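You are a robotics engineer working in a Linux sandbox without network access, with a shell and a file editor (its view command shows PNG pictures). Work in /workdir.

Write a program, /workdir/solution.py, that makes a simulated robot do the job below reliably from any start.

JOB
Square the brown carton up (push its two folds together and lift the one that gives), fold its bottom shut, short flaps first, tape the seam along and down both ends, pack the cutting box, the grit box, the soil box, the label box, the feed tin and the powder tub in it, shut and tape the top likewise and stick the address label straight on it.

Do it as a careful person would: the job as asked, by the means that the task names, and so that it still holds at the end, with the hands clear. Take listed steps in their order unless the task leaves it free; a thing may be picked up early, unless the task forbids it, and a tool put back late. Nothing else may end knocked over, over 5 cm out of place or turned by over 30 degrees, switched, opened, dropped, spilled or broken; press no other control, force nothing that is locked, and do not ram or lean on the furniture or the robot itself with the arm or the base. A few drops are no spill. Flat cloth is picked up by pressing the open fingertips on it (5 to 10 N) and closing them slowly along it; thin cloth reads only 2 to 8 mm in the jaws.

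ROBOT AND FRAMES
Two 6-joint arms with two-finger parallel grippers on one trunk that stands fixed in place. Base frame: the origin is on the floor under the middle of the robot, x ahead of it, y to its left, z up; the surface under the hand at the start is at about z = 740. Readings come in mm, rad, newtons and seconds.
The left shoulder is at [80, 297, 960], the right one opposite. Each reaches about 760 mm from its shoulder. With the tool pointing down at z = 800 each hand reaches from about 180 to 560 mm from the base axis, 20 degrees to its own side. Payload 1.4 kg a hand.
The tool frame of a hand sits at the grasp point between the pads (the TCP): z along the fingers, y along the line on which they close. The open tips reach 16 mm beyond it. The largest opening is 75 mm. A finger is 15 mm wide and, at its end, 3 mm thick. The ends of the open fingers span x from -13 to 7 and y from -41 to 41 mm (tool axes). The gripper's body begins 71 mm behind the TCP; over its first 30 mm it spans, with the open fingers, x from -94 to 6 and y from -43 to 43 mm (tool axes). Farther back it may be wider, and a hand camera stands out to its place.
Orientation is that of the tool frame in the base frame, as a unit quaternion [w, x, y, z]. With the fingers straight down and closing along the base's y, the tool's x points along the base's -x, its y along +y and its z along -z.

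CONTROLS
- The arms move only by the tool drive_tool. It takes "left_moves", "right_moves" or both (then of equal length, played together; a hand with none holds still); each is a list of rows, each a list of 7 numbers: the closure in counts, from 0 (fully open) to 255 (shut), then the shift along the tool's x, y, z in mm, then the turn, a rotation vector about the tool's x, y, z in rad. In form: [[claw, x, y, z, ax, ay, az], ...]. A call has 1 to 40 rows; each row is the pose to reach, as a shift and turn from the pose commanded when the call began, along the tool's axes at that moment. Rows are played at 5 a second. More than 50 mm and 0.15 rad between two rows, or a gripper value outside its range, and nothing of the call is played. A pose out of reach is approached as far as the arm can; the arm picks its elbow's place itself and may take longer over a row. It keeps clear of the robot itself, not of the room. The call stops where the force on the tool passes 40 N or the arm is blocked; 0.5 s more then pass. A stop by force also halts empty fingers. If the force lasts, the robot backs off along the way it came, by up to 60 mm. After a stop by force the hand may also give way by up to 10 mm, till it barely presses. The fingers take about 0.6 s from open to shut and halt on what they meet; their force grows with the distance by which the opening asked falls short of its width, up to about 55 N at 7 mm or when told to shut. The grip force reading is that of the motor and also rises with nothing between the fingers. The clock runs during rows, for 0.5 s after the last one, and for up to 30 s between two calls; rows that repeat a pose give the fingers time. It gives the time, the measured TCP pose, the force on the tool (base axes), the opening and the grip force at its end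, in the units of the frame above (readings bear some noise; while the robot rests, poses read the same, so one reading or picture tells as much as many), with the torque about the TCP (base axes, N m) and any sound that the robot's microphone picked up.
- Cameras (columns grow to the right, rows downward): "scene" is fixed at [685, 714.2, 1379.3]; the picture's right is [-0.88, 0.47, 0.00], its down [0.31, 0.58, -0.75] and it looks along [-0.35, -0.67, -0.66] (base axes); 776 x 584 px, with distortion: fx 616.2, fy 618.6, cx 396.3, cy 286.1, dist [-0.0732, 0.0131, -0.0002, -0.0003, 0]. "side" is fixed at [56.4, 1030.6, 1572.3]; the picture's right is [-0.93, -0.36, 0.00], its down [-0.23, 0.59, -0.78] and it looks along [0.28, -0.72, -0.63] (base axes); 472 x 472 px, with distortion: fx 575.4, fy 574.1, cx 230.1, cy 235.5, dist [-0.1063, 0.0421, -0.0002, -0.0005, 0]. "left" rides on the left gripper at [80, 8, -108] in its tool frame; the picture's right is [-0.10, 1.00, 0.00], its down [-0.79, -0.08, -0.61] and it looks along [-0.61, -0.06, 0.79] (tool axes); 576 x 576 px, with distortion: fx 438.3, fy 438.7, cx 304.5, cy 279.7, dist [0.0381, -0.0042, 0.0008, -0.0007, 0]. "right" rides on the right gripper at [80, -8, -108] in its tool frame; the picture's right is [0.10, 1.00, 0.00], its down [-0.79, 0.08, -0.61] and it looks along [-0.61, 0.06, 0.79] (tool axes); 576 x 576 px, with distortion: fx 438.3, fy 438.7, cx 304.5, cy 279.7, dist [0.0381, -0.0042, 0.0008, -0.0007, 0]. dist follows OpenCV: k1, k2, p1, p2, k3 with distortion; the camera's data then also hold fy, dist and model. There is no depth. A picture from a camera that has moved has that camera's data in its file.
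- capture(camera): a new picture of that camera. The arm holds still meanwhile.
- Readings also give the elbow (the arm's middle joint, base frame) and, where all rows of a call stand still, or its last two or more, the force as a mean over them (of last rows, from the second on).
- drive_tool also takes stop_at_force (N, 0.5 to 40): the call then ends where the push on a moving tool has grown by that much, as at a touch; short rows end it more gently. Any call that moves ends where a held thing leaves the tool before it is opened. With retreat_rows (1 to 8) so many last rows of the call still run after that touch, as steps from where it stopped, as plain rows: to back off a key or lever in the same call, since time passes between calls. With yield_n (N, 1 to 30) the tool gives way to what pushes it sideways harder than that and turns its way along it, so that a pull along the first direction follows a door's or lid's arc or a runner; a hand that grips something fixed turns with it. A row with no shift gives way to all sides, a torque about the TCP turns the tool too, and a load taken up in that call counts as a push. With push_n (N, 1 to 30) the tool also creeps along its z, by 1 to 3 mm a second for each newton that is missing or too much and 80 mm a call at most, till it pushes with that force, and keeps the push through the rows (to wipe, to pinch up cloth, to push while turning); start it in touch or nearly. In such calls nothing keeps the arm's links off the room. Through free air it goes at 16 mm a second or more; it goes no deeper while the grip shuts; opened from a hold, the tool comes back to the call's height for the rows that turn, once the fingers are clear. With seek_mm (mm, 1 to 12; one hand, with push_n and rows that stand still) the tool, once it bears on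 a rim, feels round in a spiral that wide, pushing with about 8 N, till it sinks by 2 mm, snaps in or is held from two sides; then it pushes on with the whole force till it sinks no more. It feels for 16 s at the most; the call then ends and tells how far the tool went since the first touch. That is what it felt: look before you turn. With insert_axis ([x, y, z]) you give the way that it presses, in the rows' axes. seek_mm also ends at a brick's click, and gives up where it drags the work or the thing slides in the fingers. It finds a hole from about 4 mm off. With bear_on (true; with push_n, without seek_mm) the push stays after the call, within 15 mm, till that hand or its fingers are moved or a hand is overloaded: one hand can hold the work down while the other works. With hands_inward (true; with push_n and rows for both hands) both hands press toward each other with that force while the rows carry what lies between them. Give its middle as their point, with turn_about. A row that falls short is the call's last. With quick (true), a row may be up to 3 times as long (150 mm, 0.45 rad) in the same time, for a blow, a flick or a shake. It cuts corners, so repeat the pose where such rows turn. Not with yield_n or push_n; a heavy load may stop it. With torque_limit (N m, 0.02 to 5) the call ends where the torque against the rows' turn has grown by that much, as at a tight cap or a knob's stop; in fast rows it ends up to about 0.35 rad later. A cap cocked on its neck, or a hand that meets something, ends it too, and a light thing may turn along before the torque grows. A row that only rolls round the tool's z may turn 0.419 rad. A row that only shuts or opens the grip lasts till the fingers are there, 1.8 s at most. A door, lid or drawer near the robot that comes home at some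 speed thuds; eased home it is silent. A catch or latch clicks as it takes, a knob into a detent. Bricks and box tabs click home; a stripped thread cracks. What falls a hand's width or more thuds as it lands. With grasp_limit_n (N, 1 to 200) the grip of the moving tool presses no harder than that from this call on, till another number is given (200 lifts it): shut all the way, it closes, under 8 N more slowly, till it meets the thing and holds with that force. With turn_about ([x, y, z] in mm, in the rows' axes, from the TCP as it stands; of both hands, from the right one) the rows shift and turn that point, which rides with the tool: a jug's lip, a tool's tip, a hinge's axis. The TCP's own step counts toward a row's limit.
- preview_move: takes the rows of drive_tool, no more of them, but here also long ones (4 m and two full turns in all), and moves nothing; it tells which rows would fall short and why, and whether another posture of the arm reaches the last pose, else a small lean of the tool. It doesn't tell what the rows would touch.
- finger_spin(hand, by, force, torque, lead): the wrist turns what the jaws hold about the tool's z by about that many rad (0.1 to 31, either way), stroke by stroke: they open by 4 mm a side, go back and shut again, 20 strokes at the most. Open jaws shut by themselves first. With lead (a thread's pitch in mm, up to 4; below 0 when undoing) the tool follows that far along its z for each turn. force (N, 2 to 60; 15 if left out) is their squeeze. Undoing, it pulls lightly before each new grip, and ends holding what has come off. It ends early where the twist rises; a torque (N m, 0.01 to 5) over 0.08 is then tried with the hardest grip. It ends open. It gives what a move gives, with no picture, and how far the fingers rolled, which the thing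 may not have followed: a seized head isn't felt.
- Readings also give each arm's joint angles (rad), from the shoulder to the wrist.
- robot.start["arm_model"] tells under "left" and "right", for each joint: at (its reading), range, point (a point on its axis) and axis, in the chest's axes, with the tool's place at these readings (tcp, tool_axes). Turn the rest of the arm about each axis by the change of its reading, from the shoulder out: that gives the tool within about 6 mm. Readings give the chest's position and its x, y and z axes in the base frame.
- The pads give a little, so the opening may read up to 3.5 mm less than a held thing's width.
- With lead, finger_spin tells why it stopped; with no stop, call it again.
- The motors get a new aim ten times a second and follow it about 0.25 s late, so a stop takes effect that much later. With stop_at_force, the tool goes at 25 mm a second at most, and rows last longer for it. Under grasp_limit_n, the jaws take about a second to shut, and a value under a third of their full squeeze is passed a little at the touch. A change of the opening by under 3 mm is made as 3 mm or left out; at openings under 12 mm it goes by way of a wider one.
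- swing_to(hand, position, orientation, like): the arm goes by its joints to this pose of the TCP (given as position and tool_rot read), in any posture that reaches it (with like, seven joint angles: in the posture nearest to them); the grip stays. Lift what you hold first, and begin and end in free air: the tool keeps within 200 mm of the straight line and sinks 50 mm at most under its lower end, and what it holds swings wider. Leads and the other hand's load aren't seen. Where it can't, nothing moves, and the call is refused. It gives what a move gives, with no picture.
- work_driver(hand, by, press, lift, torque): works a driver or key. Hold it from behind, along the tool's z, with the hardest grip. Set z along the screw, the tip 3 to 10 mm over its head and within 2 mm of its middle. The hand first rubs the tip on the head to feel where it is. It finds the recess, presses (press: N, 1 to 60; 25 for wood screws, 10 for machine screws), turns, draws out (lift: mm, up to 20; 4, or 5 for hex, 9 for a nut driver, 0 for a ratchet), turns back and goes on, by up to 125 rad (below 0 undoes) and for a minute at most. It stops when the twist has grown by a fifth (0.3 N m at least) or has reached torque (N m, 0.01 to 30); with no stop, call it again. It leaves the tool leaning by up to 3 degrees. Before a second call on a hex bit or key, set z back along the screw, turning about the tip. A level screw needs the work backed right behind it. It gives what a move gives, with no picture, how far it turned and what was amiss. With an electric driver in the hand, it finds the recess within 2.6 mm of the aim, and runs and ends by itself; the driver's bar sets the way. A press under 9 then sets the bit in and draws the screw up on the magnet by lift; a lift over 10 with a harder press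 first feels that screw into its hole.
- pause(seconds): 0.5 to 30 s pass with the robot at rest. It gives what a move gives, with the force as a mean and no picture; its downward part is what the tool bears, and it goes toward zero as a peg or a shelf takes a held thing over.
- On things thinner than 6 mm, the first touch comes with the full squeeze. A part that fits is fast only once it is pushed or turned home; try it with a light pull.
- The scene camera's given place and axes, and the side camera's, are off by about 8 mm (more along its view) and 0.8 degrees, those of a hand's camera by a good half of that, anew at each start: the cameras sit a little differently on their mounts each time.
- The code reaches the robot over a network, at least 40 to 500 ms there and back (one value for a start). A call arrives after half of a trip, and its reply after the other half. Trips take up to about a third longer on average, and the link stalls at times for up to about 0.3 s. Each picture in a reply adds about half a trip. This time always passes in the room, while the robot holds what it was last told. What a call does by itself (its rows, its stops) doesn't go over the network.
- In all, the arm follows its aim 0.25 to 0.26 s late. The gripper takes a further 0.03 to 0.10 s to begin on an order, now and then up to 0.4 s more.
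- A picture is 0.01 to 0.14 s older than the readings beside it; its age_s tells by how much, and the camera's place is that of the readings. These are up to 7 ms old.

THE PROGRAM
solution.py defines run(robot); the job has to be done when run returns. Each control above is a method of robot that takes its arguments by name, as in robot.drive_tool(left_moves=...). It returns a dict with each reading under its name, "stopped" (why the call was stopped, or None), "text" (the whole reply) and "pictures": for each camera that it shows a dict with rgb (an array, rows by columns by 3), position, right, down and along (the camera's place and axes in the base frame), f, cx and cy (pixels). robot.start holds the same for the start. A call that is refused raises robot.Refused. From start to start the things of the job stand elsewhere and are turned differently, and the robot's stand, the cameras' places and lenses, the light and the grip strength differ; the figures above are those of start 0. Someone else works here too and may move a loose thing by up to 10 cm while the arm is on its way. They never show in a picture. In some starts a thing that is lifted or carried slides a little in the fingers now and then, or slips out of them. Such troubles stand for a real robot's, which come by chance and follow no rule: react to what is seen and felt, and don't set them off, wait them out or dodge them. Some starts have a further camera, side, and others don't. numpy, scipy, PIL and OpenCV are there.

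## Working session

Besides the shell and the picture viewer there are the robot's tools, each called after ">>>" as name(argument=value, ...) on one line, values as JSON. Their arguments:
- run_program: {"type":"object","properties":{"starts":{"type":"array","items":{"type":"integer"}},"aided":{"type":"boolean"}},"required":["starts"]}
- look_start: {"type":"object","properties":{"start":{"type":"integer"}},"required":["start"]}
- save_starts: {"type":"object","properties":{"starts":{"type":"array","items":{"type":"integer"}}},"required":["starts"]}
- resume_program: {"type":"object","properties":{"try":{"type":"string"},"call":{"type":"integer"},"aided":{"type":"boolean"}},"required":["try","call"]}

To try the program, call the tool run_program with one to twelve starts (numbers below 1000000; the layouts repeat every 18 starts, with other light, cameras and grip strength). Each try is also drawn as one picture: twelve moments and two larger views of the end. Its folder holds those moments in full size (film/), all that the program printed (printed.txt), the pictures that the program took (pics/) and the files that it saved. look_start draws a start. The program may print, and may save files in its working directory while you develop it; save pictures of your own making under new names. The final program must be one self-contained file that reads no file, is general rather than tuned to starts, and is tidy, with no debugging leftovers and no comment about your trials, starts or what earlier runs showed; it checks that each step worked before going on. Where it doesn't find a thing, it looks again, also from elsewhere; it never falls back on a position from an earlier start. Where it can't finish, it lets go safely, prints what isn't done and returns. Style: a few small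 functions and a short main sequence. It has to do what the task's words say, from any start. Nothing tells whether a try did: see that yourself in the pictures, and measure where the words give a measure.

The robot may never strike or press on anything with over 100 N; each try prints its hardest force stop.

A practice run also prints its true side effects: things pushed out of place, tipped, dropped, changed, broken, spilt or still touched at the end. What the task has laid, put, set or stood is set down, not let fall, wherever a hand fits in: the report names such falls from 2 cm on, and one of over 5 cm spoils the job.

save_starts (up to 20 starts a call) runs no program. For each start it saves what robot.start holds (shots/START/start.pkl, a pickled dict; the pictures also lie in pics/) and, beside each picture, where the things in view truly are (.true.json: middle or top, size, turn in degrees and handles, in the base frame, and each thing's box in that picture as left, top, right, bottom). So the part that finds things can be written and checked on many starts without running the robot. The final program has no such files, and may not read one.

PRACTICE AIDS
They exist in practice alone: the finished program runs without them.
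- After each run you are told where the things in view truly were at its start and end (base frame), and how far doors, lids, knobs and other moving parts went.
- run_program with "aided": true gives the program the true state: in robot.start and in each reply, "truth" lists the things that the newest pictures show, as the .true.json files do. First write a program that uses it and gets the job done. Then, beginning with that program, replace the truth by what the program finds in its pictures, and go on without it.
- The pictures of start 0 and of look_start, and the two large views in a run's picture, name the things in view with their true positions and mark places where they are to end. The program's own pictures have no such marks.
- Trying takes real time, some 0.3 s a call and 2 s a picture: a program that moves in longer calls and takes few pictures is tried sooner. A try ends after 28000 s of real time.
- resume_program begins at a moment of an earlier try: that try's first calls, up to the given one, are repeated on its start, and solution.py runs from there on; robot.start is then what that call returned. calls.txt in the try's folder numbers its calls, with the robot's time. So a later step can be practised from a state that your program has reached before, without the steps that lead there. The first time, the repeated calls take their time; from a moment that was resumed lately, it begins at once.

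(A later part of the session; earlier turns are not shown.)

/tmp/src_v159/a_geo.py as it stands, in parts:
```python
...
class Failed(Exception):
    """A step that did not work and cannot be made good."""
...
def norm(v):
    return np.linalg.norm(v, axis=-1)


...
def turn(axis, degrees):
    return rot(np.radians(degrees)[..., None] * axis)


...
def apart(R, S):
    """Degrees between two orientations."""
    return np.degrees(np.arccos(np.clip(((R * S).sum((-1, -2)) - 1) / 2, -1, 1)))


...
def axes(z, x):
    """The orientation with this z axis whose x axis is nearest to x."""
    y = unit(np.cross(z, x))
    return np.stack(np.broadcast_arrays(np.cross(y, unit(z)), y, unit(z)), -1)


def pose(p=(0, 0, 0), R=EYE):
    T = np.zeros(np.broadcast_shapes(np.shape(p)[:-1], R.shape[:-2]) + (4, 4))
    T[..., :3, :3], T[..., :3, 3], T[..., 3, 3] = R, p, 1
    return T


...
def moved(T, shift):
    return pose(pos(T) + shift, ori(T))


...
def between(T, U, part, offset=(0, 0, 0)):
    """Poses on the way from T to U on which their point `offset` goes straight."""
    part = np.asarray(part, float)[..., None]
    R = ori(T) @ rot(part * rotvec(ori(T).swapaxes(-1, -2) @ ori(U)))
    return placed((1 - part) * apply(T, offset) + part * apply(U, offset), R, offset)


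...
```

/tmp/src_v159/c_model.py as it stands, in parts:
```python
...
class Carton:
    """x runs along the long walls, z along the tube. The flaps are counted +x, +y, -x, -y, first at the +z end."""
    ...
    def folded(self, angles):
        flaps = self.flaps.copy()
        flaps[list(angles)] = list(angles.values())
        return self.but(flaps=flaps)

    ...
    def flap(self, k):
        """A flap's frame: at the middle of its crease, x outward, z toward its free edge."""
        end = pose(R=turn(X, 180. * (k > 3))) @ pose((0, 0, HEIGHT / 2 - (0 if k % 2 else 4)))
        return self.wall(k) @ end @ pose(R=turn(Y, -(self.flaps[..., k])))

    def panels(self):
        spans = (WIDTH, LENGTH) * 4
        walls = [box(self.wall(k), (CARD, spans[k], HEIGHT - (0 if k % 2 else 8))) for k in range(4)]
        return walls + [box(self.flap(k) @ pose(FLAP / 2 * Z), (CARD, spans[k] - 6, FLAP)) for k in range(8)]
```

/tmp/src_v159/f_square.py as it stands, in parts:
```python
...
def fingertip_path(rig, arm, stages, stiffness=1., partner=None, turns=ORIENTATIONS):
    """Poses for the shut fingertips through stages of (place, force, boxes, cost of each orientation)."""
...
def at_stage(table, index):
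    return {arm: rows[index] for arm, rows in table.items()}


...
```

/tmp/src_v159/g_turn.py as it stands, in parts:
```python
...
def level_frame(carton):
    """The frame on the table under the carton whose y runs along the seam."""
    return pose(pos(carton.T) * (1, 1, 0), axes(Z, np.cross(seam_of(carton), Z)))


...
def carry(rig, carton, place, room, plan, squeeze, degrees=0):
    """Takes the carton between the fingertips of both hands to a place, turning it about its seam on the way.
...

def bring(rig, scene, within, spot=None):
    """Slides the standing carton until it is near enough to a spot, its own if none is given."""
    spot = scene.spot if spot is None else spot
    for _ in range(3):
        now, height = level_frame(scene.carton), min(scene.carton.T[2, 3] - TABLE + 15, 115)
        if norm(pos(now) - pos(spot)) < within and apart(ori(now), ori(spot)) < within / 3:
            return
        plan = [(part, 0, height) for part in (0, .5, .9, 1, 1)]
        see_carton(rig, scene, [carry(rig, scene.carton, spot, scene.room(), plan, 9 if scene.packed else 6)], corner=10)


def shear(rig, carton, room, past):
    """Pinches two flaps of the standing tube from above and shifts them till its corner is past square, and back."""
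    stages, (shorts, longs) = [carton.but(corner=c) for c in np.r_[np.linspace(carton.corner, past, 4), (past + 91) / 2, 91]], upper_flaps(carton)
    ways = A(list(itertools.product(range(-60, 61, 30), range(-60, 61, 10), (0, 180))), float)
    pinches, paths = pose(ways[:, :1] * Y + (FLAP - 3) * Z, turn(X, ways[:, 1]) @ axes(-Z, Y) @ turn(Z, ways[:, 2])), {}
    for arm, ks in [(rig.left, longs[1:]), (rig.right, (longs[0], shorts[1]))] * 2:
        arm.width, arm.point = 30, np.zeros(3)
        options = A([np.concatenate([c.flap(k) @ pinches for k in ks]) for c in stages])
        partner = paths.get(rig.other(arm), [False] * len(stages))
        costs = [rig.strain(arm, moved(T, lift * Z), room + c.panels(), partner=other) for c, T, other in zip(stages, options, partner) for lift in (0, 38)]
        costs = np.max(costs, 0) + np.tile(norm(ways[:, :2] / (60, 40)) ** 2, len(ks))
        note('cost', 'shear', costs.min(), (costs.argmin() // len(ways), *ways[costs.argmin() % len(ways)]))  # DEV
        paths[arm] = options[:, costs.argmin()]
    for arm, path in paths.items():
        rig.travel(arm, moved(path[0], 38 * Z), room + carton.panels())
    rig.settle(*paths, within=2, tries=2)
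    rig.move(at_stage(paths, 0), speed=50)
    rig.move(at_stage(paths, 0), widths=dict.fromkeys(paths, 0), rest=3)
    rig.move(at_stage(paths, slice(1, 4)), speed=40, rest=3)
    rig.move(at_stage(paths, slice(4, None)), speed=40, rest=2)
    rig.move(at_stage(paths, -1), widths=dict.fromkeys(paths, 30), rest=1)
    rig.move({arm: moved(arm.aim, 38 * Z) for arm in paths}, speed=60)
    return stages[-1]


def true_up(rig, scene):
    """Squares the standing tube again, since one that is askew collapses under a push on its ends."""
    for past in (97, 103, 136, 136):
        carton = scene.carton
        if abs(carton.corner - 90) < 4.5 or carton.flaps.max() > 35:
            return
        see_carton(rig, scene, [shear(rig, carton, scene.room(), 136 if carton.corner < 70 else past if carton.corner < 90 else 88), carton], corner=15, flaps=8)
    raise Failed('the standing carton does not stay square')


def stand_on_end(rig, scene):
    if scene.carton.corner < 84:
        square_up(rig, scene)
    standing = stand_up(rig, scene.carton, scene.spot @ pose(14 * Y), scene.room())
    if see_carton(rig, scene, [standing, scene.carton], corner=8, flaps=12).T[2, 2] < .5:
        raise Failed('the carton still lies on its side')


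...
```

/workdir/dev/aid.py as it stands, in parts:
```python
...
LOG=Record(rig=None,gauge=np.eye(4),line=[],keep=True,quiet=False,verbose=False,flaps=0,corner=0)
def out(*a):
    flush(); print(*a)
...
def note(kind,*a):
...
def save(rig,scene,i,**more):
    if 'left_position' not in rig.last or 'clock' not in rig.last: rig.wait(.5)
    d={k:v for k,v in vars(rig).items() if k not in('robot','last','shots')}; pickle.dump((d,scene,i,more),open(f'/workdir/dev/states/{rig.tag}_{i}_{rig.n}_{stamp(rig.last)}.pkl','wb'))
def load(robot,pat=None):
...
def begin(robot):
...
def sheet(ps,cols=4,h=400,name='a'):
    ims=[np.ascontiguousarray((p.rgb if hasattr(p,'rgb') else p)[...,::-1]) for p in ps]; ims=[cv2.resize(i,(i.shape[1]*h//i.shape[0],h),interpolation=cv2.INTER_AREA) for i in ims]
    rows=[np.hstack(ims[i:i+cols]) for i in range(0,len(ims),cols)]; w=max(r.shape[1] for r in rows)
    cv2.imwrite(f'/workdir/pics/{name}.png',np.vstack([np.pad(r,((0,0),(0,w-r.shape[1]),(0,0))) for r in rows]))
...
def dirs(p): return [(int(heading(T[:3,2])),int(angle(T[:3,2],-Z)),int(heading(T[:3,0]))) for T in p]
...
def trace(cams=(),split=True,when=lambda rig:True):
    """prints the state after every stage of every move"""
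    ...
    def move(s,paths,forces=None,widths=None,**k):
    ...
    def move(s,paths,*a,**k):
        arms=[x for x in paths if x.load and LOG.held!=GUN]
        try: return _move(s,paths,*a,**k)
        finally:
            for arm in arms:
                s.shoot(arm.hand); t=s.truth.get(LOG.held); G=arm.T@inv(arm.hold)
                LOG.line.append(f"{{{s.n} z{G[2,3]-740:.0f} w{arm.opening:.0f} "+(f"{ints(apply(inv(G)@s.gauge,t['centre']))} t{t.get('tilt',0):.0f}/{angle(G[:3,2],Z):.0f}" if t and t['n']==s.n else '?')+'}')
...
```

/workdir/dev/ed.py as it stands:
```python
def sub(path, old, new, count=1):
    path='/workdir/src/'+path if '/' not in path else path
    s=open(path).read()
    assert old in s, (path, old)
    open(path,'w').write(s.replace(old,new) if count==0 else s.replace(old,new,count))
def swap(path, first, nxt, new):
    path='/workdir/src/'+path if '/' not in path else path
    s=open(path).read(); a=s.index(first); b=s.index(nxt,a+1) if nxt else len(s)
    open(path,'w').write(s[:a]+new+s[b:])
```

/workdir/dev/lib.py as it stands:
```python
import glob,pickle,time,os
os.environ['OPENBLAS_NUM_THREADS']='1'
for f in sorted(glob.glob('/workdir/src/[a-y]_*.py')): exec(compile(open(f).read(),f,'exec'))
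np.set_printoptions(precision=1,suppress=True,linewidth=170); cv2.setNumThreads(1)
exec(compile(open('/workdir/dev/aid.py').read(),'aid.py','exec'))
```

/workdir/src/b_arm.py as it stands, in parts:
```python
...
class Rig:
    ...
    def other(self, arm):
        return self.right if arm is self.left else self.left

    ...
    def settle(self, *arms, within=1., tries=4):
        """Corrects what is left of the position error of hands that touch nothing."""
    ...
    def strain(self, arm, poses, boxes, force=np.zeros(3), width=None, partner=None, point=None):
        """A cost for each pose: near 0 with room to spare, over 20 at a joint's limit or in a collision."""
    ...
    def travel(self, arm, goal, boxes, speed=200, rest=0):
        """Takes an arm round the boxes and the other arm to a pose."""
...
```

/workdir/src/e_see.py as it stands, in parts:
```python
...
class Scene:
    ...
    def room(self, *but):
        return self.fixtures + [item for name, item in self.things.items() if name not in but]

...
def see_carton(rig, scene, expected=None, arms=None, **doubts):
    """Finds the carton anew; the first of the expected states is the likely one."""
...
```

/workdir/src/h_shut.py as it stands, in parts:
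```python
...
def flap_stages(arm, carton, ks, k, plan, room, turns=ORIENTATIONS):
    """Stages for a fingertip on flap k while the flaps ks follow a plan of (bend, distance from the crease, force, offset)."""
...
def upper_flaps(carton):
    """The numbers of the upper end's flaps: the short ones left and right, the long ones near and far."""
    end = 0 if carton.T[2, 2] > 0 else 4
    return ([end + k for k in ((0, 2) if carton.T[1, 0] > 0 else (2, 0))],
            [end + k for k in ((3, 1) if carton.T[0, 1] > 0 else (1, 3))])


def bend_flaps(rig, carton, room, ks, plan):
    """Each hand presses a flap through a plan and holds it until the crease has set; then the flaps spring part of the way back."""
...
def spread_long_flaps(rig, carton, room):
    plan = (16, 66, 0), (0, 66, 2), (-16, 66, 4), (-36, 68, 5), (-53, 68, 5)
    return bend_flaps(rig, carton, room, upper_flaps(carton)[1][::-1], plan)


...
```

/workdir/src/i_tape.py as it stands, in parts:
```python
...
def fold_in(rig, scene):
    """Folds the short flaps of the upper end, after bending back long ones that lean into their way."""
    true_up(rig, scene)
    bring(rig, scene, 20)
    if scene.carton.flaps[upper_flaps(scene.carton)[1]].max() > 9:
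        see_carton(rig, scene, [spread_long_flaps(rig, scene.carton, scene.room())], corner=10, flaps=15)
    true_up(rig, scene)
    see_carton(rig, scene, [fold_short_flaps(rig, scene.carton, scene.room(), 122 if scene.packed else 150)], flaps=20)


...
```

```bash
cd /workdir/dev; cat > /tmp/e.py <<'E'
from ed import *
swap('g_turn.py','def bring','    ways = A(list(itertools.product(range(-60, 61, 30)','''def stands_at(carton, spot, within):
    now = level_frame(carton)
    return norm(pos(now) - pos(spot)) < within and apart(ori(now), ori(spot)) < within / 3


def bring(rig, scene, within, spot=None):
    """Slides the standing carton until it is near enough to a spot, its own if none is given."""
    spot = scene.spot if spot is None else spot
    for _ in range(3):
        if stands_at(scene.carton, spot, within):
            return
        plan = [(part, 0, min(scene.carton.T[2, 3] - TABLE + 15, 115)) for part in (0, .5, .9, 1, 1)]
        see_carton(rig, scene, [carry(rig, scene.carton, spot, scene.room(), plan, 9 if scene.packed else 6)], corner=10)


def shear(rig, carton, place, room, past):
    """Pinches two flaps of the standing tube from above and takes it to a place, shifting its corner past square and back."""
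    frames = between(level_frame(carton), place, (0, .33, .67, 1, 1, 1)) @ inv(level_frame(carton)) @ carton.T
    stages = [carton.but(T=T, corner=corner) for T, corner in zip(frames, np.r_[np.linspace(carton.corner, past, 4), (past + 91) / 2, 91])]
    shorts, longs = upper_flaps(carton)
''')
swap('g_turn.py','def true_up','def stand_on_end','''def true_up(rig, scene):
    """Gets the open tube square and on its spot by its flaps, since it may collapse under a push on its ends."""
    for past in (97, 103, 136, 136):
        carton, corner = scene.carton, scene.carton.corner
        if carton.flaps.max() > 35 or abs(corner - 90) < 4.5 and stands_at(carton, scene.spot, 20):
            return
        squared = shear(rig, carton, scene.spot, scene.room(), 136 if corner < 70 else past if corner < 86 else 90)
        see_carton(rig, scene, [squared, carton], corner=15, flaps=8)
    raise Failed('the standing carton does not stay square')


''')
sub('i_tape.py',"corner=10, flaps=15)\n    true_up(rig, scene)\n","corner=10, flaps=15)\n")
E
PYTHONPATH=. python3 /tmp/e.py
rm -f log* ../pics/a.png
```

```text
(no output)
```

>>> resume_program(try="159_start48", call=133, aided=true)

```text
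start 48: the program ran to its end; ended at 443 s after 67 calls; force stops 0; side effects: none; picture: runs/163_start48/film.png
truly, at the start (base frame, mm): brown carton middle [425.0, -35.0, 742.0], turned -90.0 degrees; cutting box middle [314.0, 261.0, 760.0], turned -176.0 degrees; brown carton inside top [380.0, -35.0, 828.0], turned -90.0 degrees; grit box middle [474.0, 246.0, 759.0], turned 12.0 degrees; soil box middle [460.0, 351.0, 760.0], turned -116.0 degrees; label box middle [349.0, 157.0, 752.0], turned 29.0 degrees; feed tin middle [294.0, 351.0, 759.0], turned 139.0 degrees; powder tub middle [589.0, 201.0, 760.0], turned -7.0 degrees; address label middle [650.0, -260.0, 815.0], turned -90.0 degrees; brown carton front bottom flap middle [331.0, -35.0, 742.0], turned to 0.0 degrees (shut 90.0, open 0.0); brown carton left bottom flap middle [335.0, 0.0, 749.0], turned to 0.0 degrees (shut 90.0, open 0.0); brown carton back bottom flap middle [331.0, -205.0, 752.0], turned to 0.0 degrees (shut 90.0, open 0.0); brown carton left wall middle [425.0, 0.0, 749.0], turned to 2.0 degrees (shut 90.0, open 0.0); brown carton right bottom flap middle [335.0, -240.0, 745.0], turned to -0.0 degrees (shut 90.0, open 0.0); brown carton back wall middle [425.0, -205.0, 752.0], turned to 178.0 degrees (shut 90.0, open 0.0); brown carton right wall middle [425.0, -240.0, 745.0], turned to 2.0 degrees (shut 90.0, open 0.0)
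truly, at the end (base frame, mm): brown carton middle [366.0, -128.0, 876.0], turned -39.0 degrees; cutting box middle [314.0, 261.0, 760.0], turned -176.0 degrees; brown carton inside top [421.0, -61.0, 921.0], turned -39.0 degrees; grit box middle [474.0, 246.0, 759.0], turned 12.0 degrees; soil box middle [460.0, 351.0, 760.0], turned -116.0 degrees; label box middle [349.0, 157.0, 752.0], turned 29.0 degrees; feed tin middle [294.0, 351.0, 759.0], turned 139.0 degrees; powder tub middle [589.0, 201.0, 760.0], turned -7.0 degrees; address label middle [650.0, -260.0, 815.0], turned -90.0 degrees; brown carton front bottom flap middle [365.0, -129.0, 970.0], turned to -1.4 degrees (shut 90.0, open 0.0); brown carton left bottom flap middle [361.0, -14.0, 919.0], turned to 96.1 degrees (shut 90.0, open 0.0); brown carton back bottom flap middle [481.0, 3.0, 970.0], turned to -1.4 degrees (shut 90.0, open 0.0); brown carton left wall middle [329.0, 14.0, 876.0], turned to 87.7 degrees (shut 90.0, open 0.0); brown carton right bottom flap middle [485.0, -111.0, 919.0], turned to 95.6 degrees (shut 90.0, open 0.0); brown carton back wall middle [480.0, 2.0, 876.0], turned to 92.3 degrees (shut 90.0, open 0.0); brown carton left top flap middle [329.0, 14.0, 787.0], turned to -0.0 degrees (shut 90.0, open 0.0)
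truly, parts that move: brown carton front bottom flap turns from 90 (shut) to 0 (open) degrees: 0 at the start, -6.3 to 3.1 on the way, -1.4 at the end; brown carton left bottom flap turns from 90 (shut) to 0 (open) degrees: 0 at the start, 0 to 156 on the way, 96.1 at the end; brown carton back bottom flap turns from 90 (shut) to 0 (open) degrees: 0 at the start, -4.1 to 5.2 on the way, -1.4 at the end; brown carton left wall turns from 90 (shut) to 0 (open) degrees: 2 at the start, 2 to 130.4 on the way, 87.7 at the end; brown carton right bottom flap turns from 90 (shut) to 0 (open) degrees: -0 at the start, -1.7 to 148 on the way, 95.6 at the end; brown carton back wall turns from 90 (shut) to 0 (open) degrees: 178 at the start, 49.6 to 178 on the way, 92.3 at the end; brown carton right wall turns from 90 (shut) to 0 (open) degrees: 2 at the start, 2 to 130.4 on the way, 87.7 at the end; brown carton left top flap turns from 90 (shut) to 0 (open) degrees: 0 at the start, 0 to 0 on the way, -0 at the end
```

```bash
cd /workdir; cat dev/log* | cut -c1-300 | grep -v 'q[123][0-9]/'; f=$(grep -l '17-5110' /tmp/logs159/log_*); sed -n '/^4 seal/,/^5 /p' $f | cut -c1-900; sed -n '1,/^def fold_in/p' src/i_tape.py
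```

```text
=== load 12-5624_3_133_242.80_280.2_232.5.pkl 242.80_280.0_232.4
Trouble: the carton is not seen
  c168 at 384 -8 h160 k40 f[1 0 5 -2 0 0 0 0] | guess 28 -54 0 r22 | seen 1 0 0 r0 k1 f[2 2 2 1] q72/4
    shear:1(0 30 -30 0) shear:7(0 60 30 0) shear:6(0 30 -40 0) shear:26(0 0 20 0) c182(412 -66 h140 k86 f0 1 8 0) tip:4 tip:5 tip:7 tip:5 c200(413 -63 h141 k88 f96 -1 96 -1)
end 200
4 seal @164
    tip:7 tip:7
  c179 at 400 -65 h138 k92 f[91 90 93 90 0 0 0 0] | guess -2 3 0 r2 | seen 1 -8 0 r2 k-0 f[-1 0 -3 0] q47/3
    [tape gu 182 e3 0 0 q44/1] [gun 1 -1 -4 0 55] [gun 2 0 0 0 65] [wall 2] roll:51(136 -57 48) roll:2(-60 0 78) [wall 3 49 rip] [strip broke ] <218 snap> [gun 3 0 0 1 66] [wall 1] [no rip ] [wall 11] [no rip ] [wall 31]
Trouble: the carton is not where it was seen
  c255 at 321 -4 h135 k92 f[90 90 93 90 0 0 0 0] | guess 79 -69 0 r1 | seen 0 -2 0 r2 k0 f[-4 8 -4 -14] q53/4
    tip:4 <256 left hand the arm would meet the robot's body>
  c274 at 400 -59 h136 k92 f[90 90 93 90 0 0 0 0] | guess 2 -1 0 r2 | seen 2 4 0 r0 k1 f[-4 8 -4 -14] q69/4
  c290 at 405 -68 h138 k92 f[90 90 93 90 0 0 0 0] | guess -3 13 0 r2 | seen 1 0 0 r1 k1 f[0 0 -3 0] q57/3
    [tape gu 293 e3 0 1 q45/1] [gun 3 -1 -4 0 57] [gun 0 0 0 -1 74] [wall -2] roll:42(136 -57 48) roll:2(-60 0 78) [wall -2 7 rip] <327 snap> c341(406 -67 h138 k92 f91 90 93 90) [tape 99 99 99 99 99 99 99 99]
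5 turn_over @344


# ---------------------------------------------------------------- the tape gun
# Its frame lies in its middle: x from the handle toward the roller, y toward the roll and the blade, z along the roller.

ROLLER, ROLLER_AT, HANDLE = 12., A([141.5, -50.5, 0]), 23.
GUN_WEIGHT, GUN_BALANCE = 4.7, A([26.5, -2.5, 0])
GUN_BALLS = A([(141.5, -50.5, z, 13) for z in (-17, 17)] + [(39.5 + 28 * cos(a), 7.5 + 28 * sin(a), 0, 33) for a in range(0, 360, 60)]
              + [(106.5, -38.5, 0, 28)] + [(x, -17.5, 0, 18) for x in (-88, -114, -140)])
TAPING_GRIP = pose((-45.5, -17.5, -2), turn(Y, -10) @ axes(-Z, X))
SHIFTING_WAYS = A(list(itertools.product(range(-48, 33, 8), (0, 180))), float)
SHIFTING_GRIPS = pose((-63.5, -17.5, -2), turn(Y, SHIFTING_WAYS[:, 0]) @ DOWN @ turn(Z, SHIFTING_WAYS[:, 1]))


def sight_gun(rig, T, spread):
    """The gun's frame as the hand's camera sees its roll, given how far it may have slid and turned in the jaws from T."""
    arm, shot = rig.right, rig.shoot('right')

    def slid(n):
        return pose(n[..., :3], turn(Y, n[..., 3])) @ T
    numbers, quality = fit([shot], lambda n: roll_outlines(arm.T @ slid(n), 24), np.zeros(4), spread, (1, 1, 1.5, 2.5), (5, 3, 2, 1.3, 1))
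    note('gun', numbers, 100 * quality)  # DEV
    if quality < .2:
        raise Failed('the tape gun does not sit in the hand as it should')
    return slid(numbers)


def take_gun(rig, scene, grip):
    """Tells whether the right hand has got the gun."""
    arm = rig.right
    if not grasp(rig, scene, arm, GUN, grip, HANDLE, 200):
        return False
    if grip is TAPING_GRIP:
        arm.sighted = sight_gun(rig, inv(arm.hold), (5, 5, 5, 0))
    arm.load = list(np.c_[apply(inv(grip), GUN_BALLS[:, :3]), GUN_BALLS[:, 3]])
    arm.weight, arm.centre = GUN_WEIGHT, apply(inv(grip), GUN_BALANCE)
    scene.home = scene.things[GUN].T if scene.home is None else scene.home
    rig.move({arm: moved(arm.aim, 25 * Z)}, speed=60)
    return True


def check_gun(rig):
    """Allows for a gun that has slid in the jaws since it was last sighted."""
    arm, before = rig.right, rig.right.sighted
    arm.sighted = sight_gun(rig, before, (10, 0, 0, 20))
    arm.hold = arm.hold @ before @ inv(arm.sighted)
    arm.point = apply(inv(arm.hold), ROLLER_AT)


def leave_gun(rig, scene, place):
    arm, at = rig.right, place @ rig.right.hold
    arm.point = np.zeros(3)
    rig.travel(arm, moved(at, 25 * Z), scene.boxes(GUN), speed=130)
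    rig.move({arm: moved(at, 3 * Z)}, speed=60)
    arm.weight, arm.load = 0, []
    rig.move({arm: moved(at, -Z)}, speed=30, rest=2)
    let_go(rig, arm, 60)
    rig.move({arm: moved(at, -60 * at[:3, 2])})
    scene.things[GUN].T = place


def handy_place(rig, scene, zone):
    """A place outside the zone where the gun lies so that the hand can take it for taping."""
    gun, room = scene.things[GUN], scene.room(GUN)
    places = flat_pose(A(list(itertools.product(range(300, 561, 20), range(-580, -379, 20), range(10, 81, 5))), float), gun.T[2, 3])
    free = (clearance(apply(places[:, None], GUN_BALLS[:, :3]), room + zone, table=False) - GUN_BALLS[:, 3]).min(1)
    cost = (np.maximum(0, 20 - free) / 6) ** 2 + norm(pos(places) - pos(gun.T)) / 60 + apart(ori(places), ori(gun.T)) / 50
    cost += (np.maximum(0, 45 - scene.on_table(apply(places, pos(TAPING_GRIP)))) / 8) ** 2
    for grip in (TAPING_GRIP, SHIFTING_GRIPS[8]):
        cost += rig.strain(rig.right, places @ grip, room, width=60, partner=False, point=np.zeros(3))
    note('cost', 'handy', cost.min())  # DEV
    return places[cost.argmin()]


def plan_gun_shift(rig, scene, place):
    """A grip on the gun and a place as far toward the given one as that grip gets it."""
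    now, room, parts = scene.things[GUN].T, scene.boxes(GUN), A([1, .75, .5, .3])
    frames, costs = between(now, place, np.r_[0, parts]), []
    for T in frames:
        poses = moved(T @ SHIFTING_GRIPS, A([0, 55])[:, None, None] * Z)
        free = (clearance(apply(T, GUN_BALLS[:, :3]), room, table=False) - GUN_BALLS[:, 3]).min()
        costs.append(reach_costs(rig, rig.right, poses, room + [box(T @ pose((40, 7, 0)), (100, 100, 44))], 60).max(0) + 30 * (free < 0))
    costs = np.maximum(costs[0], costs[1:]) + 20 * (1 - parts[:, None]) + np.abs(SHIFTING_WAYS) @ (1 / 24, 1 / 90)
    i, k = np.unravel_index(costs.argmin(), costs.shape)
    note('cost', 'gun', costs.min(), (100 * parts[i], *SHIFTING_WAYS[k]))  # DEV
    return SHIFTING_GRIPS[k], frames[i + 1]


def shift_gun(rig, scene, place, within=20):
    for _ in range(7):
        now = scene.things[GUN].T
        if norm(pos(now) - pos(place)) < within and apart(ori(now), ori(place)) < within / 2:
            return
        grip, goal = plan_gun_shift(rig, scene, place)
        if take_gun(rig, scene, grip):
            leave_gun(rig, scene, goal)
            see_thing(rig, scene, GUN)
    raise Failed('the tape gun does not come to its place')


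def draw_gun(rig, scene):
    """Takes the gun for taping, after laying it ready again if it has been moved."""
    for _ in range(4):
        shift_gun(rig, scene, scene.handy, 28)
        if take_gun(rig, scene, TAPING_GRIP):
            return
    raise Failed('the tape gun cannot be taken')


END = LENGTH / 2 + CARD + ROLLER


def roller_path(rig, carton, *plan):
    """Hand poses for rows of the roller's place along the seam, its height over the top and the gun's slope."""
    way, (run, rise, slope) = seam_of(carton), A(plan, float).T[..., None]
    places = pos(carton.T) + run * way + (TOP + ROLLER + rise) * Z
    return pose(places, axes(np.cross(Z, way), -cos(slope) * way - sin(slope) * Z)) @ pose(-ROLLER_AT) @ rig.right.hold


def roll(rig, carton, *plan, along=0, down=0):
    """Takes the roller along a plan with a push along the seam or down, which the left hand braces."""
    left, right, way = *rig.arms, seam_of(carton)
    brace = left.force[2] * (Z + along / 27 * way)
    for T in roller_path(rig, carton, *plan):
        if rig.move({right: T, left: left.aim}, {right: along * way - down * Z, left: brace}, speed=45) not in (None, SHORT, CROWDED):
            raise Failed('the tape gun is held up')


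def start_tape(rig, carton):
    """Presses the tape's end on the right wall and draws it up over the edge; gives the carton where the wall was felt."""
    way = seam_of(carton)
    for push in (5, 6.5, 8):
        roll(rig, carton, (-END - 20, -57, 84))
        rig.settle(rig.right, within=2, tries=2)
        rig.heard.clear()
        roll(rig, carton, (-END - 2, -57, 84))
        roll(rig, carton, (-END, -57, 84), along=push)
        gap = rig.right.ahead @ way
        note('wall', gap)  # DEV
        if abs(gap) > 22:
            raise Failed('the carton is not where it was seen')
        felt = carton.but(T=moved(carton.T, .7 * gap * way))
        roll(rig, felt, (-END, -30, 84), along=push)
        if 'rip' in rig.heard:
            roll(rig, felt, (-END, -14, 84), along=push)
            roll(rig, felt, (-END - 3, -6, 82), (-END - 1, 7, 80), (-END + 25, 5, 78))
            return felt
        note('no rip')  # DEV
        roll(rig, carton, (-END - 12, -30, 84))
    raise Failed('the tape does not catch')


def hand_over(rig, carton, room, slope):
    """Moves the left hand from the seam to the far flap, out of the gun's way."""
    left, way, boxes = rig.left, seam_of(carton), room + carton.panels()
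    passing = roller_path(rig, carton, (30, 0, slope + 10), (80, 0, slope), (END, 4, slope), (END + 12, -57, slope))
    stages = [(pos(carton.T) + TOP * Z + 45 * way + 52 * np.cross(way, Z), -15 * Z, boxes, pointing(-Z, 35))] * 5
    aside = fingertip_path(rig, left, stages, 1000, [rig.right.aim, *passing])[0]
    rig.move({left: [left.aim, moved(left.aim, 20 * Z)]}, {left: 0 * Z})
    left.width = 0
    rig.travel(left, moved(aside, 20 * Z), boxes)
    rig.move({left: [aside, aside]}, {left: [0 * Z, HOLDING]}, speed=60)


def lay_strip(rig, carton, room):
    """Rolls tape up the right end, along the seam and down the left end. Tells whether it went in one piece."""
    left, right = rig.arms

    def easiest_of(*rows, partner):
        costs = rig.strain(right, roller_path(rig, carton, *rows), room, -6 * Z, partner=partner) + np.arange(len(rows)) / 2
        note('cost', 'roll', costs.min(), rows[costs.argmin()])  # DEV
        return rows[costs.argmin()]
    carton = start_tape(rig, carton)
    slope = easiest_of(*[(END, -57, s) for s in (36, 42, 48)], partner=False)[2]
    roll(rig, carton, (-END + 25, 0, 78), easiest_of((-40, 0, 65), (-40, 0, 72), (-45, 0, 78), (-60, 0, 78), (-75, 0, 78), partner=left.aim), down=6)
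    hand_over(rig, carton, room, slope)
    roll(rig, carton, (30, 0, slope + 10), (80, 0, slope), (END - 18, 0, slope), down=6)
    roll(rig, carton, (END - 16, 4, slope), (END + 6, 5, slope), (END + 6, -26, slope))
    roll(rig, carton, (END, -26, slope), (END, -64, slope), along=-5)
    note('wall', right.ahead @ seam_of(carton), right.ahead[2], ' '.join(rig.heard))  # DEV
    whole = 'snap' not in rig.heard
    roll(rig, carton, (END + 14, -64, slope))
    rig.move({left: [left.aim, moved(left.aim, 30 * Z + 60 * np.cross(seam_of(carton), Z))]}, {left: 0 * Z})
    roll(rig, carton, (END + 25, -40, 60), (END + 25, 60, 65))
    return whole and 'snap' in rig.heard


def tape_seam(rig, scene, carton):
    """Tapes the seam while the left hand, which bears on it, holds the carton; lays another strip if one breaks."""
    left, right = rig.arms
    hold, width, room = left.aim, left.width, scene.room(GUN)
    for _ in range(3):
        rig.travel(right, roller_path(rig, carton, (-END - 20, -57, 84))[0], room + carton.panels(), rest=1)
        check_gun(rig)
        if not left.force.any():
            left.width = width
            rig.travel(left, moved(hold, 25 * Z), room + carton.panels())
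            rig.move({left: [hold, hold]}, {left: [0 * Z, HOLDING]}, speed=60)
        whole = lay_strip(rig, carton, room)
        park(rig, left, scene.boxes(GUN))
        if whole:
            return
        note('strip broke')  # DEV
    raise Failed('the tape keeps breaking')


def taped(shots, carton):
    """Whether tape lies on both sides of the seam, all along it and down both ends, wherever the pictures show these."""
    way = seam_of(carton)
    spots = [(run * way + TOP * Z, Z) for run in range(-105, 106, 42)] + [(side * (END - ROLLER) * way + (TOP - 25) * Z, side * way) for side in (-1, 1)]
    best = np.full((len(spots), 2), np.nan)
    for shot in shots:
        tape = np.where(shades(shot)[3], np.nan, colour_map(shot, 'tape'))
        for i, (spot, out) in enumerate(spots):
            points = pos(carton.T) + spot + np.outer((-8, 8), np.cross(way, Z))
            if angle(pos(shot.T) - points[0], out) < 75:
                best[i] = np.fmax(best[i], ndimage.map_coordinates(tape, shot.project(points).T[::-1], order=1, cval=np.nan))
    note('tape', np.nan_to_num(best, nan=.5), carton, shots)  # DEV
    return not (best < .4).any()


def fold_in(rig, scene):
```

```bash
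cd /workdir/dev; cat > exp.py <<'E'
from lib import *
def run(robot):
    rig,scene,i=begin(robot)
    bring(rig,scene,20)
    ks=upper_flaps(scene.carton)[1][::-1]
    scene.carton.flaps[ks[0]]=-18
    see_carton(rig,scene,[bend_flaps(rig,scene.carton,scene.room(),ks,((-16,72,0),(0,72,2),(20,72,5),(45,71,6),(72,68,6)))],flaps=20)
    save(rig,scene,i); out('bent @',rig.n); LOG.verbose=True
    trace(('scene',),when=lambda r:any(a.point is TIP and a.width==0 and a.T[2,3]<940 for a in r.arms))
    c=scene.carton
    see_carton(rig, scene, [spread_long_flaps(rig, scene.carton, scene.room())], corner=10, flaps=15)
    out('end',rig.n); sheet(rig.shots[-10:-2],4,300)
E
rm -f log* ../pics/a.png
```

```text
(no output)
```

>>> resume_program(try="159_start48", call=443, aided=true)

```text
start 48: the program ran to its end; ended at 895 s after 35 calls; force stops 0; side effects: pk cutting on the floor; pk cutting broken; pk cutting was dropped, not set down; cutting box was let fall 105 cm into its place; soil box was let fall 3 cm into its place; feed tin was let fall 3 cm into its place; picture: runs/164_start48/film.png
truly, at the start (base frame, mm): brown carton middle [425.0, -35.0, 742.0], turned -90.0 degrees; cutting box middle [314.0, 261.0, 760.0], turned -176.0 degrees; brown carton inside top [380.0, -35.0, 828.0], turned -90.0 degrees; grit box middle [474.0, 246.0, 759.0], turned 12.0 degrees; soil box middle [460.0, 351.0, 760.0], turned -116.0 degrees; label box middle [349.0, 157.0, 752.0], turned 29.0 degrees; feed tin middle [294.0, 351.0, 759.0], turned 139.0 degrees; powder tub middle [589.0, 201.0, 760.0], turned -7.0 degrees; address label middle [650.0, -260.0, 815.0], turned -90.0 degrees; brown carton front bottom flap middle [331.0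, -35.0, 742.0], turned to 0.0 degrees (shut 90.0, open 0.0); brown carton left bottom flap middle [335.0, 0.0, 749.0], turned to 0.0 degrees (shut 90.0, open 0.0); brown carton back bottom flap middle [331.0, -205.0, 752.0], turned to 0.0 degrees (shut 90.0, open 0.0); brown carton left wall middle [425.0, 0.0, 749.0], turned to 2.0 degrees (shut 90.0, open 0.0); brown carton right bottom flap middle [335.0, -240.0, 745.0], turned to -0.0 degrees (shut 90.0, open 0.0); brown carton back wall middle [425.0, -205.0, 752.0], turned to 178.0 degrees (shut 90.0, open 0.0); brown carton right wall middle [425.0, -240.0, 745.0], turned to 2.0 degrees (shut 90.0, open 0.0)
truly, at the end (base frame, mm): brown carton middle [495.0, 26.0, 792.0], turned -41.0 degrees; cutting box middle [-152.0, 471.0, 20.0], turned -84.0 degrees; brown carton inside top [438.0, -40.0, 748.0], turned -41.0 degrees; grit box middle [485.0, -33.0, 789.0], turned -40.0 degrees; soil box middle [414.0, -94.0, 766.0], turned 137.0 degrees; label box middle [330.0, 84.0, 752.0], turned 38.0 degrees; feed tin middle [433.0, -16.0, 765.0], turned 25.0 degrees; powder tub middle [422.0, -194.0, 760.0], turned -91.0 degrees; address label middle [650.0, -260.0, 815.0], turned -90.0 degrees; brown carton front top flap middle [493.0, 23.0, 886.0], turned to 4.3 degrees (shut 90.0, open 0.0); brown carton left top flap middle [381.0, 12.0, 847.0], turned to 79.2 degrees (shut 90.0, open 0.0); brown carton back top flap middle [389.0, -103.0, 886.0], turned to 8.6 degrees (shut 90.0, open 0.0); brown carton right top flap middle [531.0, -121.0, 882.0], turned to 1.0 degrees (shut 90.0, open 0.0); brown carton left wall middle [348.0, 39.0, 792.0], turned to 88.4 degrees (shut 90.0, open 0.0); brown carton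 back wall middle [384.0, -108.0, 792.0], turned to 91.6 degrees (shut 90.0, open 0.0); brown carton front bottom flap middle [467.0, -7.0, 742.0], turned to 90.0 degrees (shut 90.0, open 0.0)
truly, parts that move: brown carton front bottom flap turns from 90 (shut) to 0 (open) degrees: 0 at the start, -3.2 to 90.3 on the way, 90 at the end; brown carton left bottom flap turns from 90 (shut) to 0 (open) degrees: 0 at the start, 0 to 156.1 on the way, 89.7 at the end; brown carton back bottom flap turns from 90 (shut) to 0 (open) degrees: 0 at the start, -2.1 to 90.3 on the way, 90 at the end; brown carton left wall turns from 90 (shut) to 0 (open) degrees: 2 at the start, 2 to 92.1 on the way, 88.4 at the end; brown carton right bottom flap turns from 90 (shut) to 0 (open) degrees: -0 at the start, -0 to 152 on the way, 89.7 at the end; brown carton back wall turns from 90 (shut) to 0 (open) degrees: 178 at the start, 87.9 to 178 on the way, 91.6 at the end; brown carton right wall turns from 90 (shut) to 0 (open) degrees: 2 at the start, 2 to 92.1 on the way, 88.4 at the end; brown carton left top flap turns from 90 (shut) to 0 (open) degrees: 0 at the start, 0 to 136.9 on the way, 79.2 at the end
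```

```bash
cd /workdir; cat dev/log* | cut -c1-300
```

```text
=== load 12-5624_7_443_821.40_241.3_271.8.pkl 826.10_241.5_271.2
  c460 at 420 -51 h137 k92 f[90 90 90 90 1 -1 76 1] | guess -8 -9 0 r1 | seen 0 0 0 r0 k-1 f[-1 4 -76 1] q66/4
  c476 at 429 -41 h139 k88 f[90 90 90 90 1 9 79 4] | guess -9 -10 0 r2 | seen 1 0 0 r0 k-0 f[0 30 -70 1] q65/4
bent @ 477
Traceback (most recent call last):
  File "solution.py", line 7, in run
    exp.run(robot)
    ~~~~~~~^^^^^^^
  File "/workdir/dev/exp.py", line 11, in run
    see_carton(rig, scene, [spread_long_flaps(rig, scene.carton, scene.room())], corner=10, flaps=15)
                            ~~~~~~~~~~~~~~~~~^^^^^^^^^^^^^^^^^^^^^^^^^^^^^^^^^
  File "/workdir/src/h_shut.py", line 83, in spread_long_flaps
    return bend_flaps(rig, carton, room, upper_flaps(carton)[1][::-1], plan)
  File "/workdir/src/h_shut.py", line 69, in bend_flaps
    close_in(rig, paths, stages)
    ~~~~~~~~^^^^^^^^^^^^^^^^^^^^
  File "/workdir/src/h_shut.py", line 33, in close_in
    rig.travel(arm, moved(path[0], 15 * Z - 18 * unit(stages[arm][1][1])), stages[arm][0][2])
    ~~~~~~~~~~^^^^^^^^^^^^^^^^^^^^^^^^^^^^^^^^^^^^^^^^^^^^^^^^^^^^^^^^^^^^^^^^^^^^^^^^^^^^^^^
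  File "/workdir/src/b_arm.py", line 315, in travel
    raise Failed(f'the {arm.hand} arm does not get where it should')
lib.Failed: the right arm does not get where it should
```

```bash
cd /workdir/dev; sed -n '/^def fingertip_path/,/^def pointing/p' ../src/f_square.py; cat > t21.py <<'E'
from lib import *
LOG.verbose=True
for pat in ('17-5110_7_707*','12-5624_7_443_821*','11-5220_7*'):
  rig,scene,i=load(None,pat); c0=scene.carton; c0=c0.but(T=scene.spot@inv(level_frame(c0))@c0.T)
  for near,far in ((12,0),(25,-10),(0,25),(40,40)):
    ks=upper_flaps(c0)[1][::-1]; c=c0.folded({ks[0]:far,ks[1]:near})
    plan = (16, 66, 0), (0, 66, 2), (-16, 66, 4), (-36, 68, 5), (-53, 68, 5)
    stages = {arm: flap_stages(arm, c, ks, k, [(*p, 0) for p in plan], scene.room()) for arm, k in zip(rig.arms, ks)}
    paths = {}
    for arm in rig.arms * 2: paths[arm] = fingertip_path(rig, arm, stages[arm], partner=paths.get(rig.other(arm)))
    out(pat,near,far,[dirs(p)[::2] for p in paths.values()])
E
python3 t21.py
```

```text
def fingertip_path(rig, arm, stages, stiffness=1., partner=None, turns=ORIENTATIONS):
    """Poses for the shut fingertips through stages of (place, force, boxes, cost of each orientation)."""
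    costs = []
    for i, (place, force, boxes, liking) in enumerate(stages):
        liking = liking + np.zeros(len(turns))
        cost, fair = liking + 100., liking < 25
        poses = placed(place, turns[fair], leading_edge(turns[fair], unit(force)))
        cost[fair] = liking[fair] + rig.strain(arm, poses, boxes, force, 0, False if partner is None else partner[i], TIP)
        costs.append(cost)
    turns, worst = smoothest(turns, costs, stiffness)
    note('cost', 'tip', worst)  # DEV
    return placed(A([s[0] for s in stages]), turns, leading_edge(turns, unit(A([s[1] for s in stages]))))


def pointing(direction, slack):
    tip:2 tip:89 tip:48 tip:66
17-5110_7_707* 12 0 [[(-12, 26, 120), (-4, 42, 116), (-4, 42, 116)], [(-49, 53, -130), (157, 22, 161), (157, 22, 161)]]
    tip:2 tip:132 tip:8 tip:131
17-5110_7_707* 25 -10 [[(-32, 16, 137), (-24, 37, 132), (-24, 37, 132)], [(-122, 47, 144), (-169, 15, 139), (157, 22, 141)]]
    tip:8 tip:102 tip:44 tip:17
17-5110_7_707* 0 25 [[(13, 90, -75), (10, 65, -145), (10, 65, -145)], [(-84, 11, -136), (125, 27, -147), (112, 37, -156)]]
    tip:27 tip:132 tip:63 tip:132
17-5110_7_707* 40 40 [[(23, 59, 114), (27, 39, 130), (27, 39, 130)], [(-86, 72, -12), (-77, 35, -37), (7, 33, -38)]]
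    tip:2 tip:134 tip:25 tip:133
12-5624_7_443_821* 12 0 [[(-6, 87, -119), (10, 65, -145), (23, 59, -153)], [(-129, 32, 155), (137, 8, 151), (125, 27, 161)]]
    tip:2 tip:131 tip:41 tip:131
12-5624_7_443_821* 25 -10 [[(-14, 77, -124), (2, 55, -127), (15, 47, -129)], [(-122, 47, 144), (137, 8, 151), (157, 22, 161)]]
    tip:6 tip:108 tip:40 tip:81
12-5624_7_443_821* 0 25 [[(5, 81, 101), (-17, 50, 93), (-4, 42, 101)], [(-84, 11, 152), (137, 8, 151), (125, 27, 161)]]
    tip:25 tip:132 tip:61 tip:132
12-5624_7_443_821* 40 40 [[(23, 59, 58), (10, 65, 79), (2, 55, 69)], [(-86, 72, -12), (-77, 35, -37), (47, 44, -39)]]
    tip:1 tip:134 tip:21 tip:133
11-5220_7* 12 0 [[(-14, 77, -124), (10, 65, -145), (23, 59, -153)], [(-129, 32, 155), (137, 8, 169), (125, 27, 161)]]
    tip:1 tip:131 tip:43 tip:131
11-5220_7* 25 -10 [[(-34, 74, 112), (-24, 37, 132), (-24, 37, 132)], [(-122, 47, 144), (137, 8, 151), (125, 27, 161)]]
    tip:4 tip:100 tip:74 tip:74
11-5220_7* 0 25 [[(7, 33, 124), (7, 33, 124), (7, 33, 124)], [(-41, 64, -127), (-41, 64, -127), (-49, 53, -141)]]
    tip:24 tip:132 tip:58 tip:132
11-5220_7* 40 40 [[(35, 52, 54), (18, 75, 76), (15, 47, 50)], [(-86, 72, -12), (-77, 35, -37), (47, 44, -39)]]
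```

```bash
cd /workdir/dev; cp ../src/h_shut.py /tmp/h_bend.py; cp /tmp/src_v159/h_shut.py ../src/h_shut.py; cat > /tmp/e.py <<'E'
from ed import *
swap('g_turn.py','def shear','def true_up','''def lead_flaps(rig, carton, utmost, last, room, choices):
    """Each hand pinches one of its choice of flaps from above; they lead the carton to an utmost state and back to a last one."""
    def toward(start, end, part):
        return Carton(between(start.T, end.T, part), *[(1 - part) * getattr(start, key) + part * getattr(end, key) for key in ('corner', 'flaps')])
    stages = [toward(carton, utmost, part) for part in (0, .33, .67, 1)] + [toward(utmost, last, .5), last]
    ways = A(list(itertools.product(range(-60, 61, 30), range(-60, 61, 10), (0, 180))), float)
    pinches, paths = pose(ways[:, :1] * Y + (FLAP - 3) * Z, turn(X, ways[:, 1]) @ axes(-Z, Y) @ turn(Z, ways[:, 2])), {}
    for arm, ks in list(zip(rig.arms, choices)) * 2:
        arm.width, arm.point = 30, np.zeros(3)
        options = A([np.concatenate([c.flap(k) @ pinches for k in ks]) for c in stages])
        partner = paths.get(rig.other(arm), [False] * len(stages))
        costs = [rig.strain(arm, moved(options[i], lift * Z), room + stages[i].panels(), partner=partner[i])
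                 for i, lift in [(i, 0) for i in range(len(stages))] + [(0, 38), (-1, 38)]]
        costs = np.max(costs, 0) + np.tile(norm(ways[:, :2] / (60, 40)) ** 2, len(ks))
        note('cost', 'lead', costs.min(), (costs.argmin() // len(ways), *ways[costs.argmin() % len(ways)]))  # DEV
        paths[arm] = options[:, costs.argmin()]
    for arm, path in paths.items():
        rig.travel(arm, moved(path[0], 38 * ori(carton.flap(choices[rig.arms.index(arm)][0])) @ Z), room + carton.panels())
    rig.settle(*paths, within=2, tries=2)
    rig.move(at_stage(paths, 0), speed=50)
    rig.move(at_stage(paths, 0), widths=dict.fromkeys(paths, 0), rest=3)
    rig.move(at_stage(paths, slice(1, 4)), speed=40, rest=6)
    rig.move(at_stage(paths, slice(4, None)), speed=40, rest=2)
    rig.move(at_stage(paths, -1), widths=dict.fromkeys(paths, 30), rest=1)
    rig.move({arm: moved(arm.aim, 38 * Z) for arm in paths}, speed=60)
    return last


def straighten_flaps(rig, scene):
    """Bends the long flaps outward if one leans in over the short ones."""
    carton, longs = scene.carton, upper_flaps(scene.carton)[1]
    if carton.flaps[longs].max() > 9:
        spread, upright = [carton.folded(dict.fromkeys(longs, bend)) for bend in (-56, -3)]
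        see_carton(rig, scene, [lead_flaps(rig, carton, spread, upright, scene.room(), (longs[1:], longs[:1]))], corner=10, flaps=15)


''')
sub('g_turn.py','''        squared = shear(rig, carton, scene.spot, scene.room(), 136 if corner < 70 else past if corner < 86 else 90)
''','''        shorts, longs = upper_flaps(carton)
        squared = carton.but(T=scene.spot @ inv(level_frame(carton)) @ carton.T, corner=91.)
        utmost = squared.but(corner=136 if corner < 70 else past if corner < 86 else 90)
        lead_flaps(rig, carton, utmost, squared, scene.room(), (longs[1:], (longs[0], shorts[1])))
''')
sub('i_tape.py','''    if scene.carton.flaps[upper_flaps(scene.carton)[1]].max() > 9:
        see_carton(rig, scene, [spread_long_flaps(rig, scene.carton, scene.room())], corner=10, flaps=15)
''','''    straighten_flaps(rig, scene)
''')
E
PYTHONPATH=. python3 /tmp/e.py; cat > t21.py <<'E'
from lib import *
import lib
LOG.verbose=True
class Stop(Exception): pass
def stop(*a,**k): raise Stop
Rig.travel=stop
for pat in ('17-5110_7_707*','12-5624_7_443_821*','11-5220_7*'):
  rig,scene,i=load(None,pat); c0=scene.carton; c0=c0.but(T=scene.spot@inv(level_frame(c0))@c0.T)
  for near,far in ((12,0),(25,-10),(0,25),(40,40)):
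    ks=upper_flaps(c0)[1][::-1]; scene.carton=c0.folded({ks[0]:far,ks[1]:near})
    try: straighten_flaps(rig,scene)
    except Stop: out(pat,near,far)
E
python3 t21.py
```

```text
    lead:1(0 0 -30 0) lead:10(0 60 10 180) lead:1(0 30 -30 0) lead:5(0 60 10 180)
17-5110_7_707* 12 0
    lead:1(0 0 -30 0) lead:36(0 60 50 0) lead:1(0 0 -30 0) lead:36(0 60 50 0)
17-5110_7_707* 25 -10
    lead:1(0 0 -30 0) lead:7(0 30 -10 180) lead:2(0 60 -30 0) lead:4(0 60 -20 180)
17-5110_7_707* 0 25
    lead:3(0 60 -30 0) lead:71(0 60 60 0) lead:124(0 -60 -30 0) lead:71(0 60 60 0)
17-5110_7_707* 40 40
    lead:1(0 0 -30 0) lead:22(0 0 30 0) lead:3(0 30 -30 0) lead:8(0 60 20 180)
12-5624_7_443_821* 12 0
    lead:1(0 0 -30 0) lead:34(0 60 40 0) lead:7(0 0 -30 0) lead:34(0 60 40 0)
12-5624_7_443_821* 25 -10
    lead:1(0 0 -30 0) lead:9(0 60 0 180) lead:1(0 30 -30 0) lead:6(0 60 10 180)
12-5624_7_443_821* 0 25
    lead:2(0 30 -30 0) lead:69(0 60 60 0) lead:132(0 -60 -30 0) lead:69(0 60 60 0)
12-5624_7_443_821* 40 40
    lead:1(0 0 -30 0) lead:34(0 0 30 0) lead:2(0 -30 -30 0) lead:34(0 0 30 0)
11-5220_7* 12 0
    lead:1(0 0 -30 0) lead:35(0 60 50 0) lead:3(0 0 -30 0) lead:35(0 60 50 0)
11-5220_7* 25 -10
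    lead:1(0 0 -30 0) lead:24(0 60 0 180) lead:1(0 30 -30 0) lead:8(0 60 10 180)
11-5220_7* 0 25
    lead:1(0 -30 -30 0) lead:75(0 60 60 0) lead:125(0 -30 -20 0) lead:75(0 60 60 0)
11-5220_7* 40 40
```

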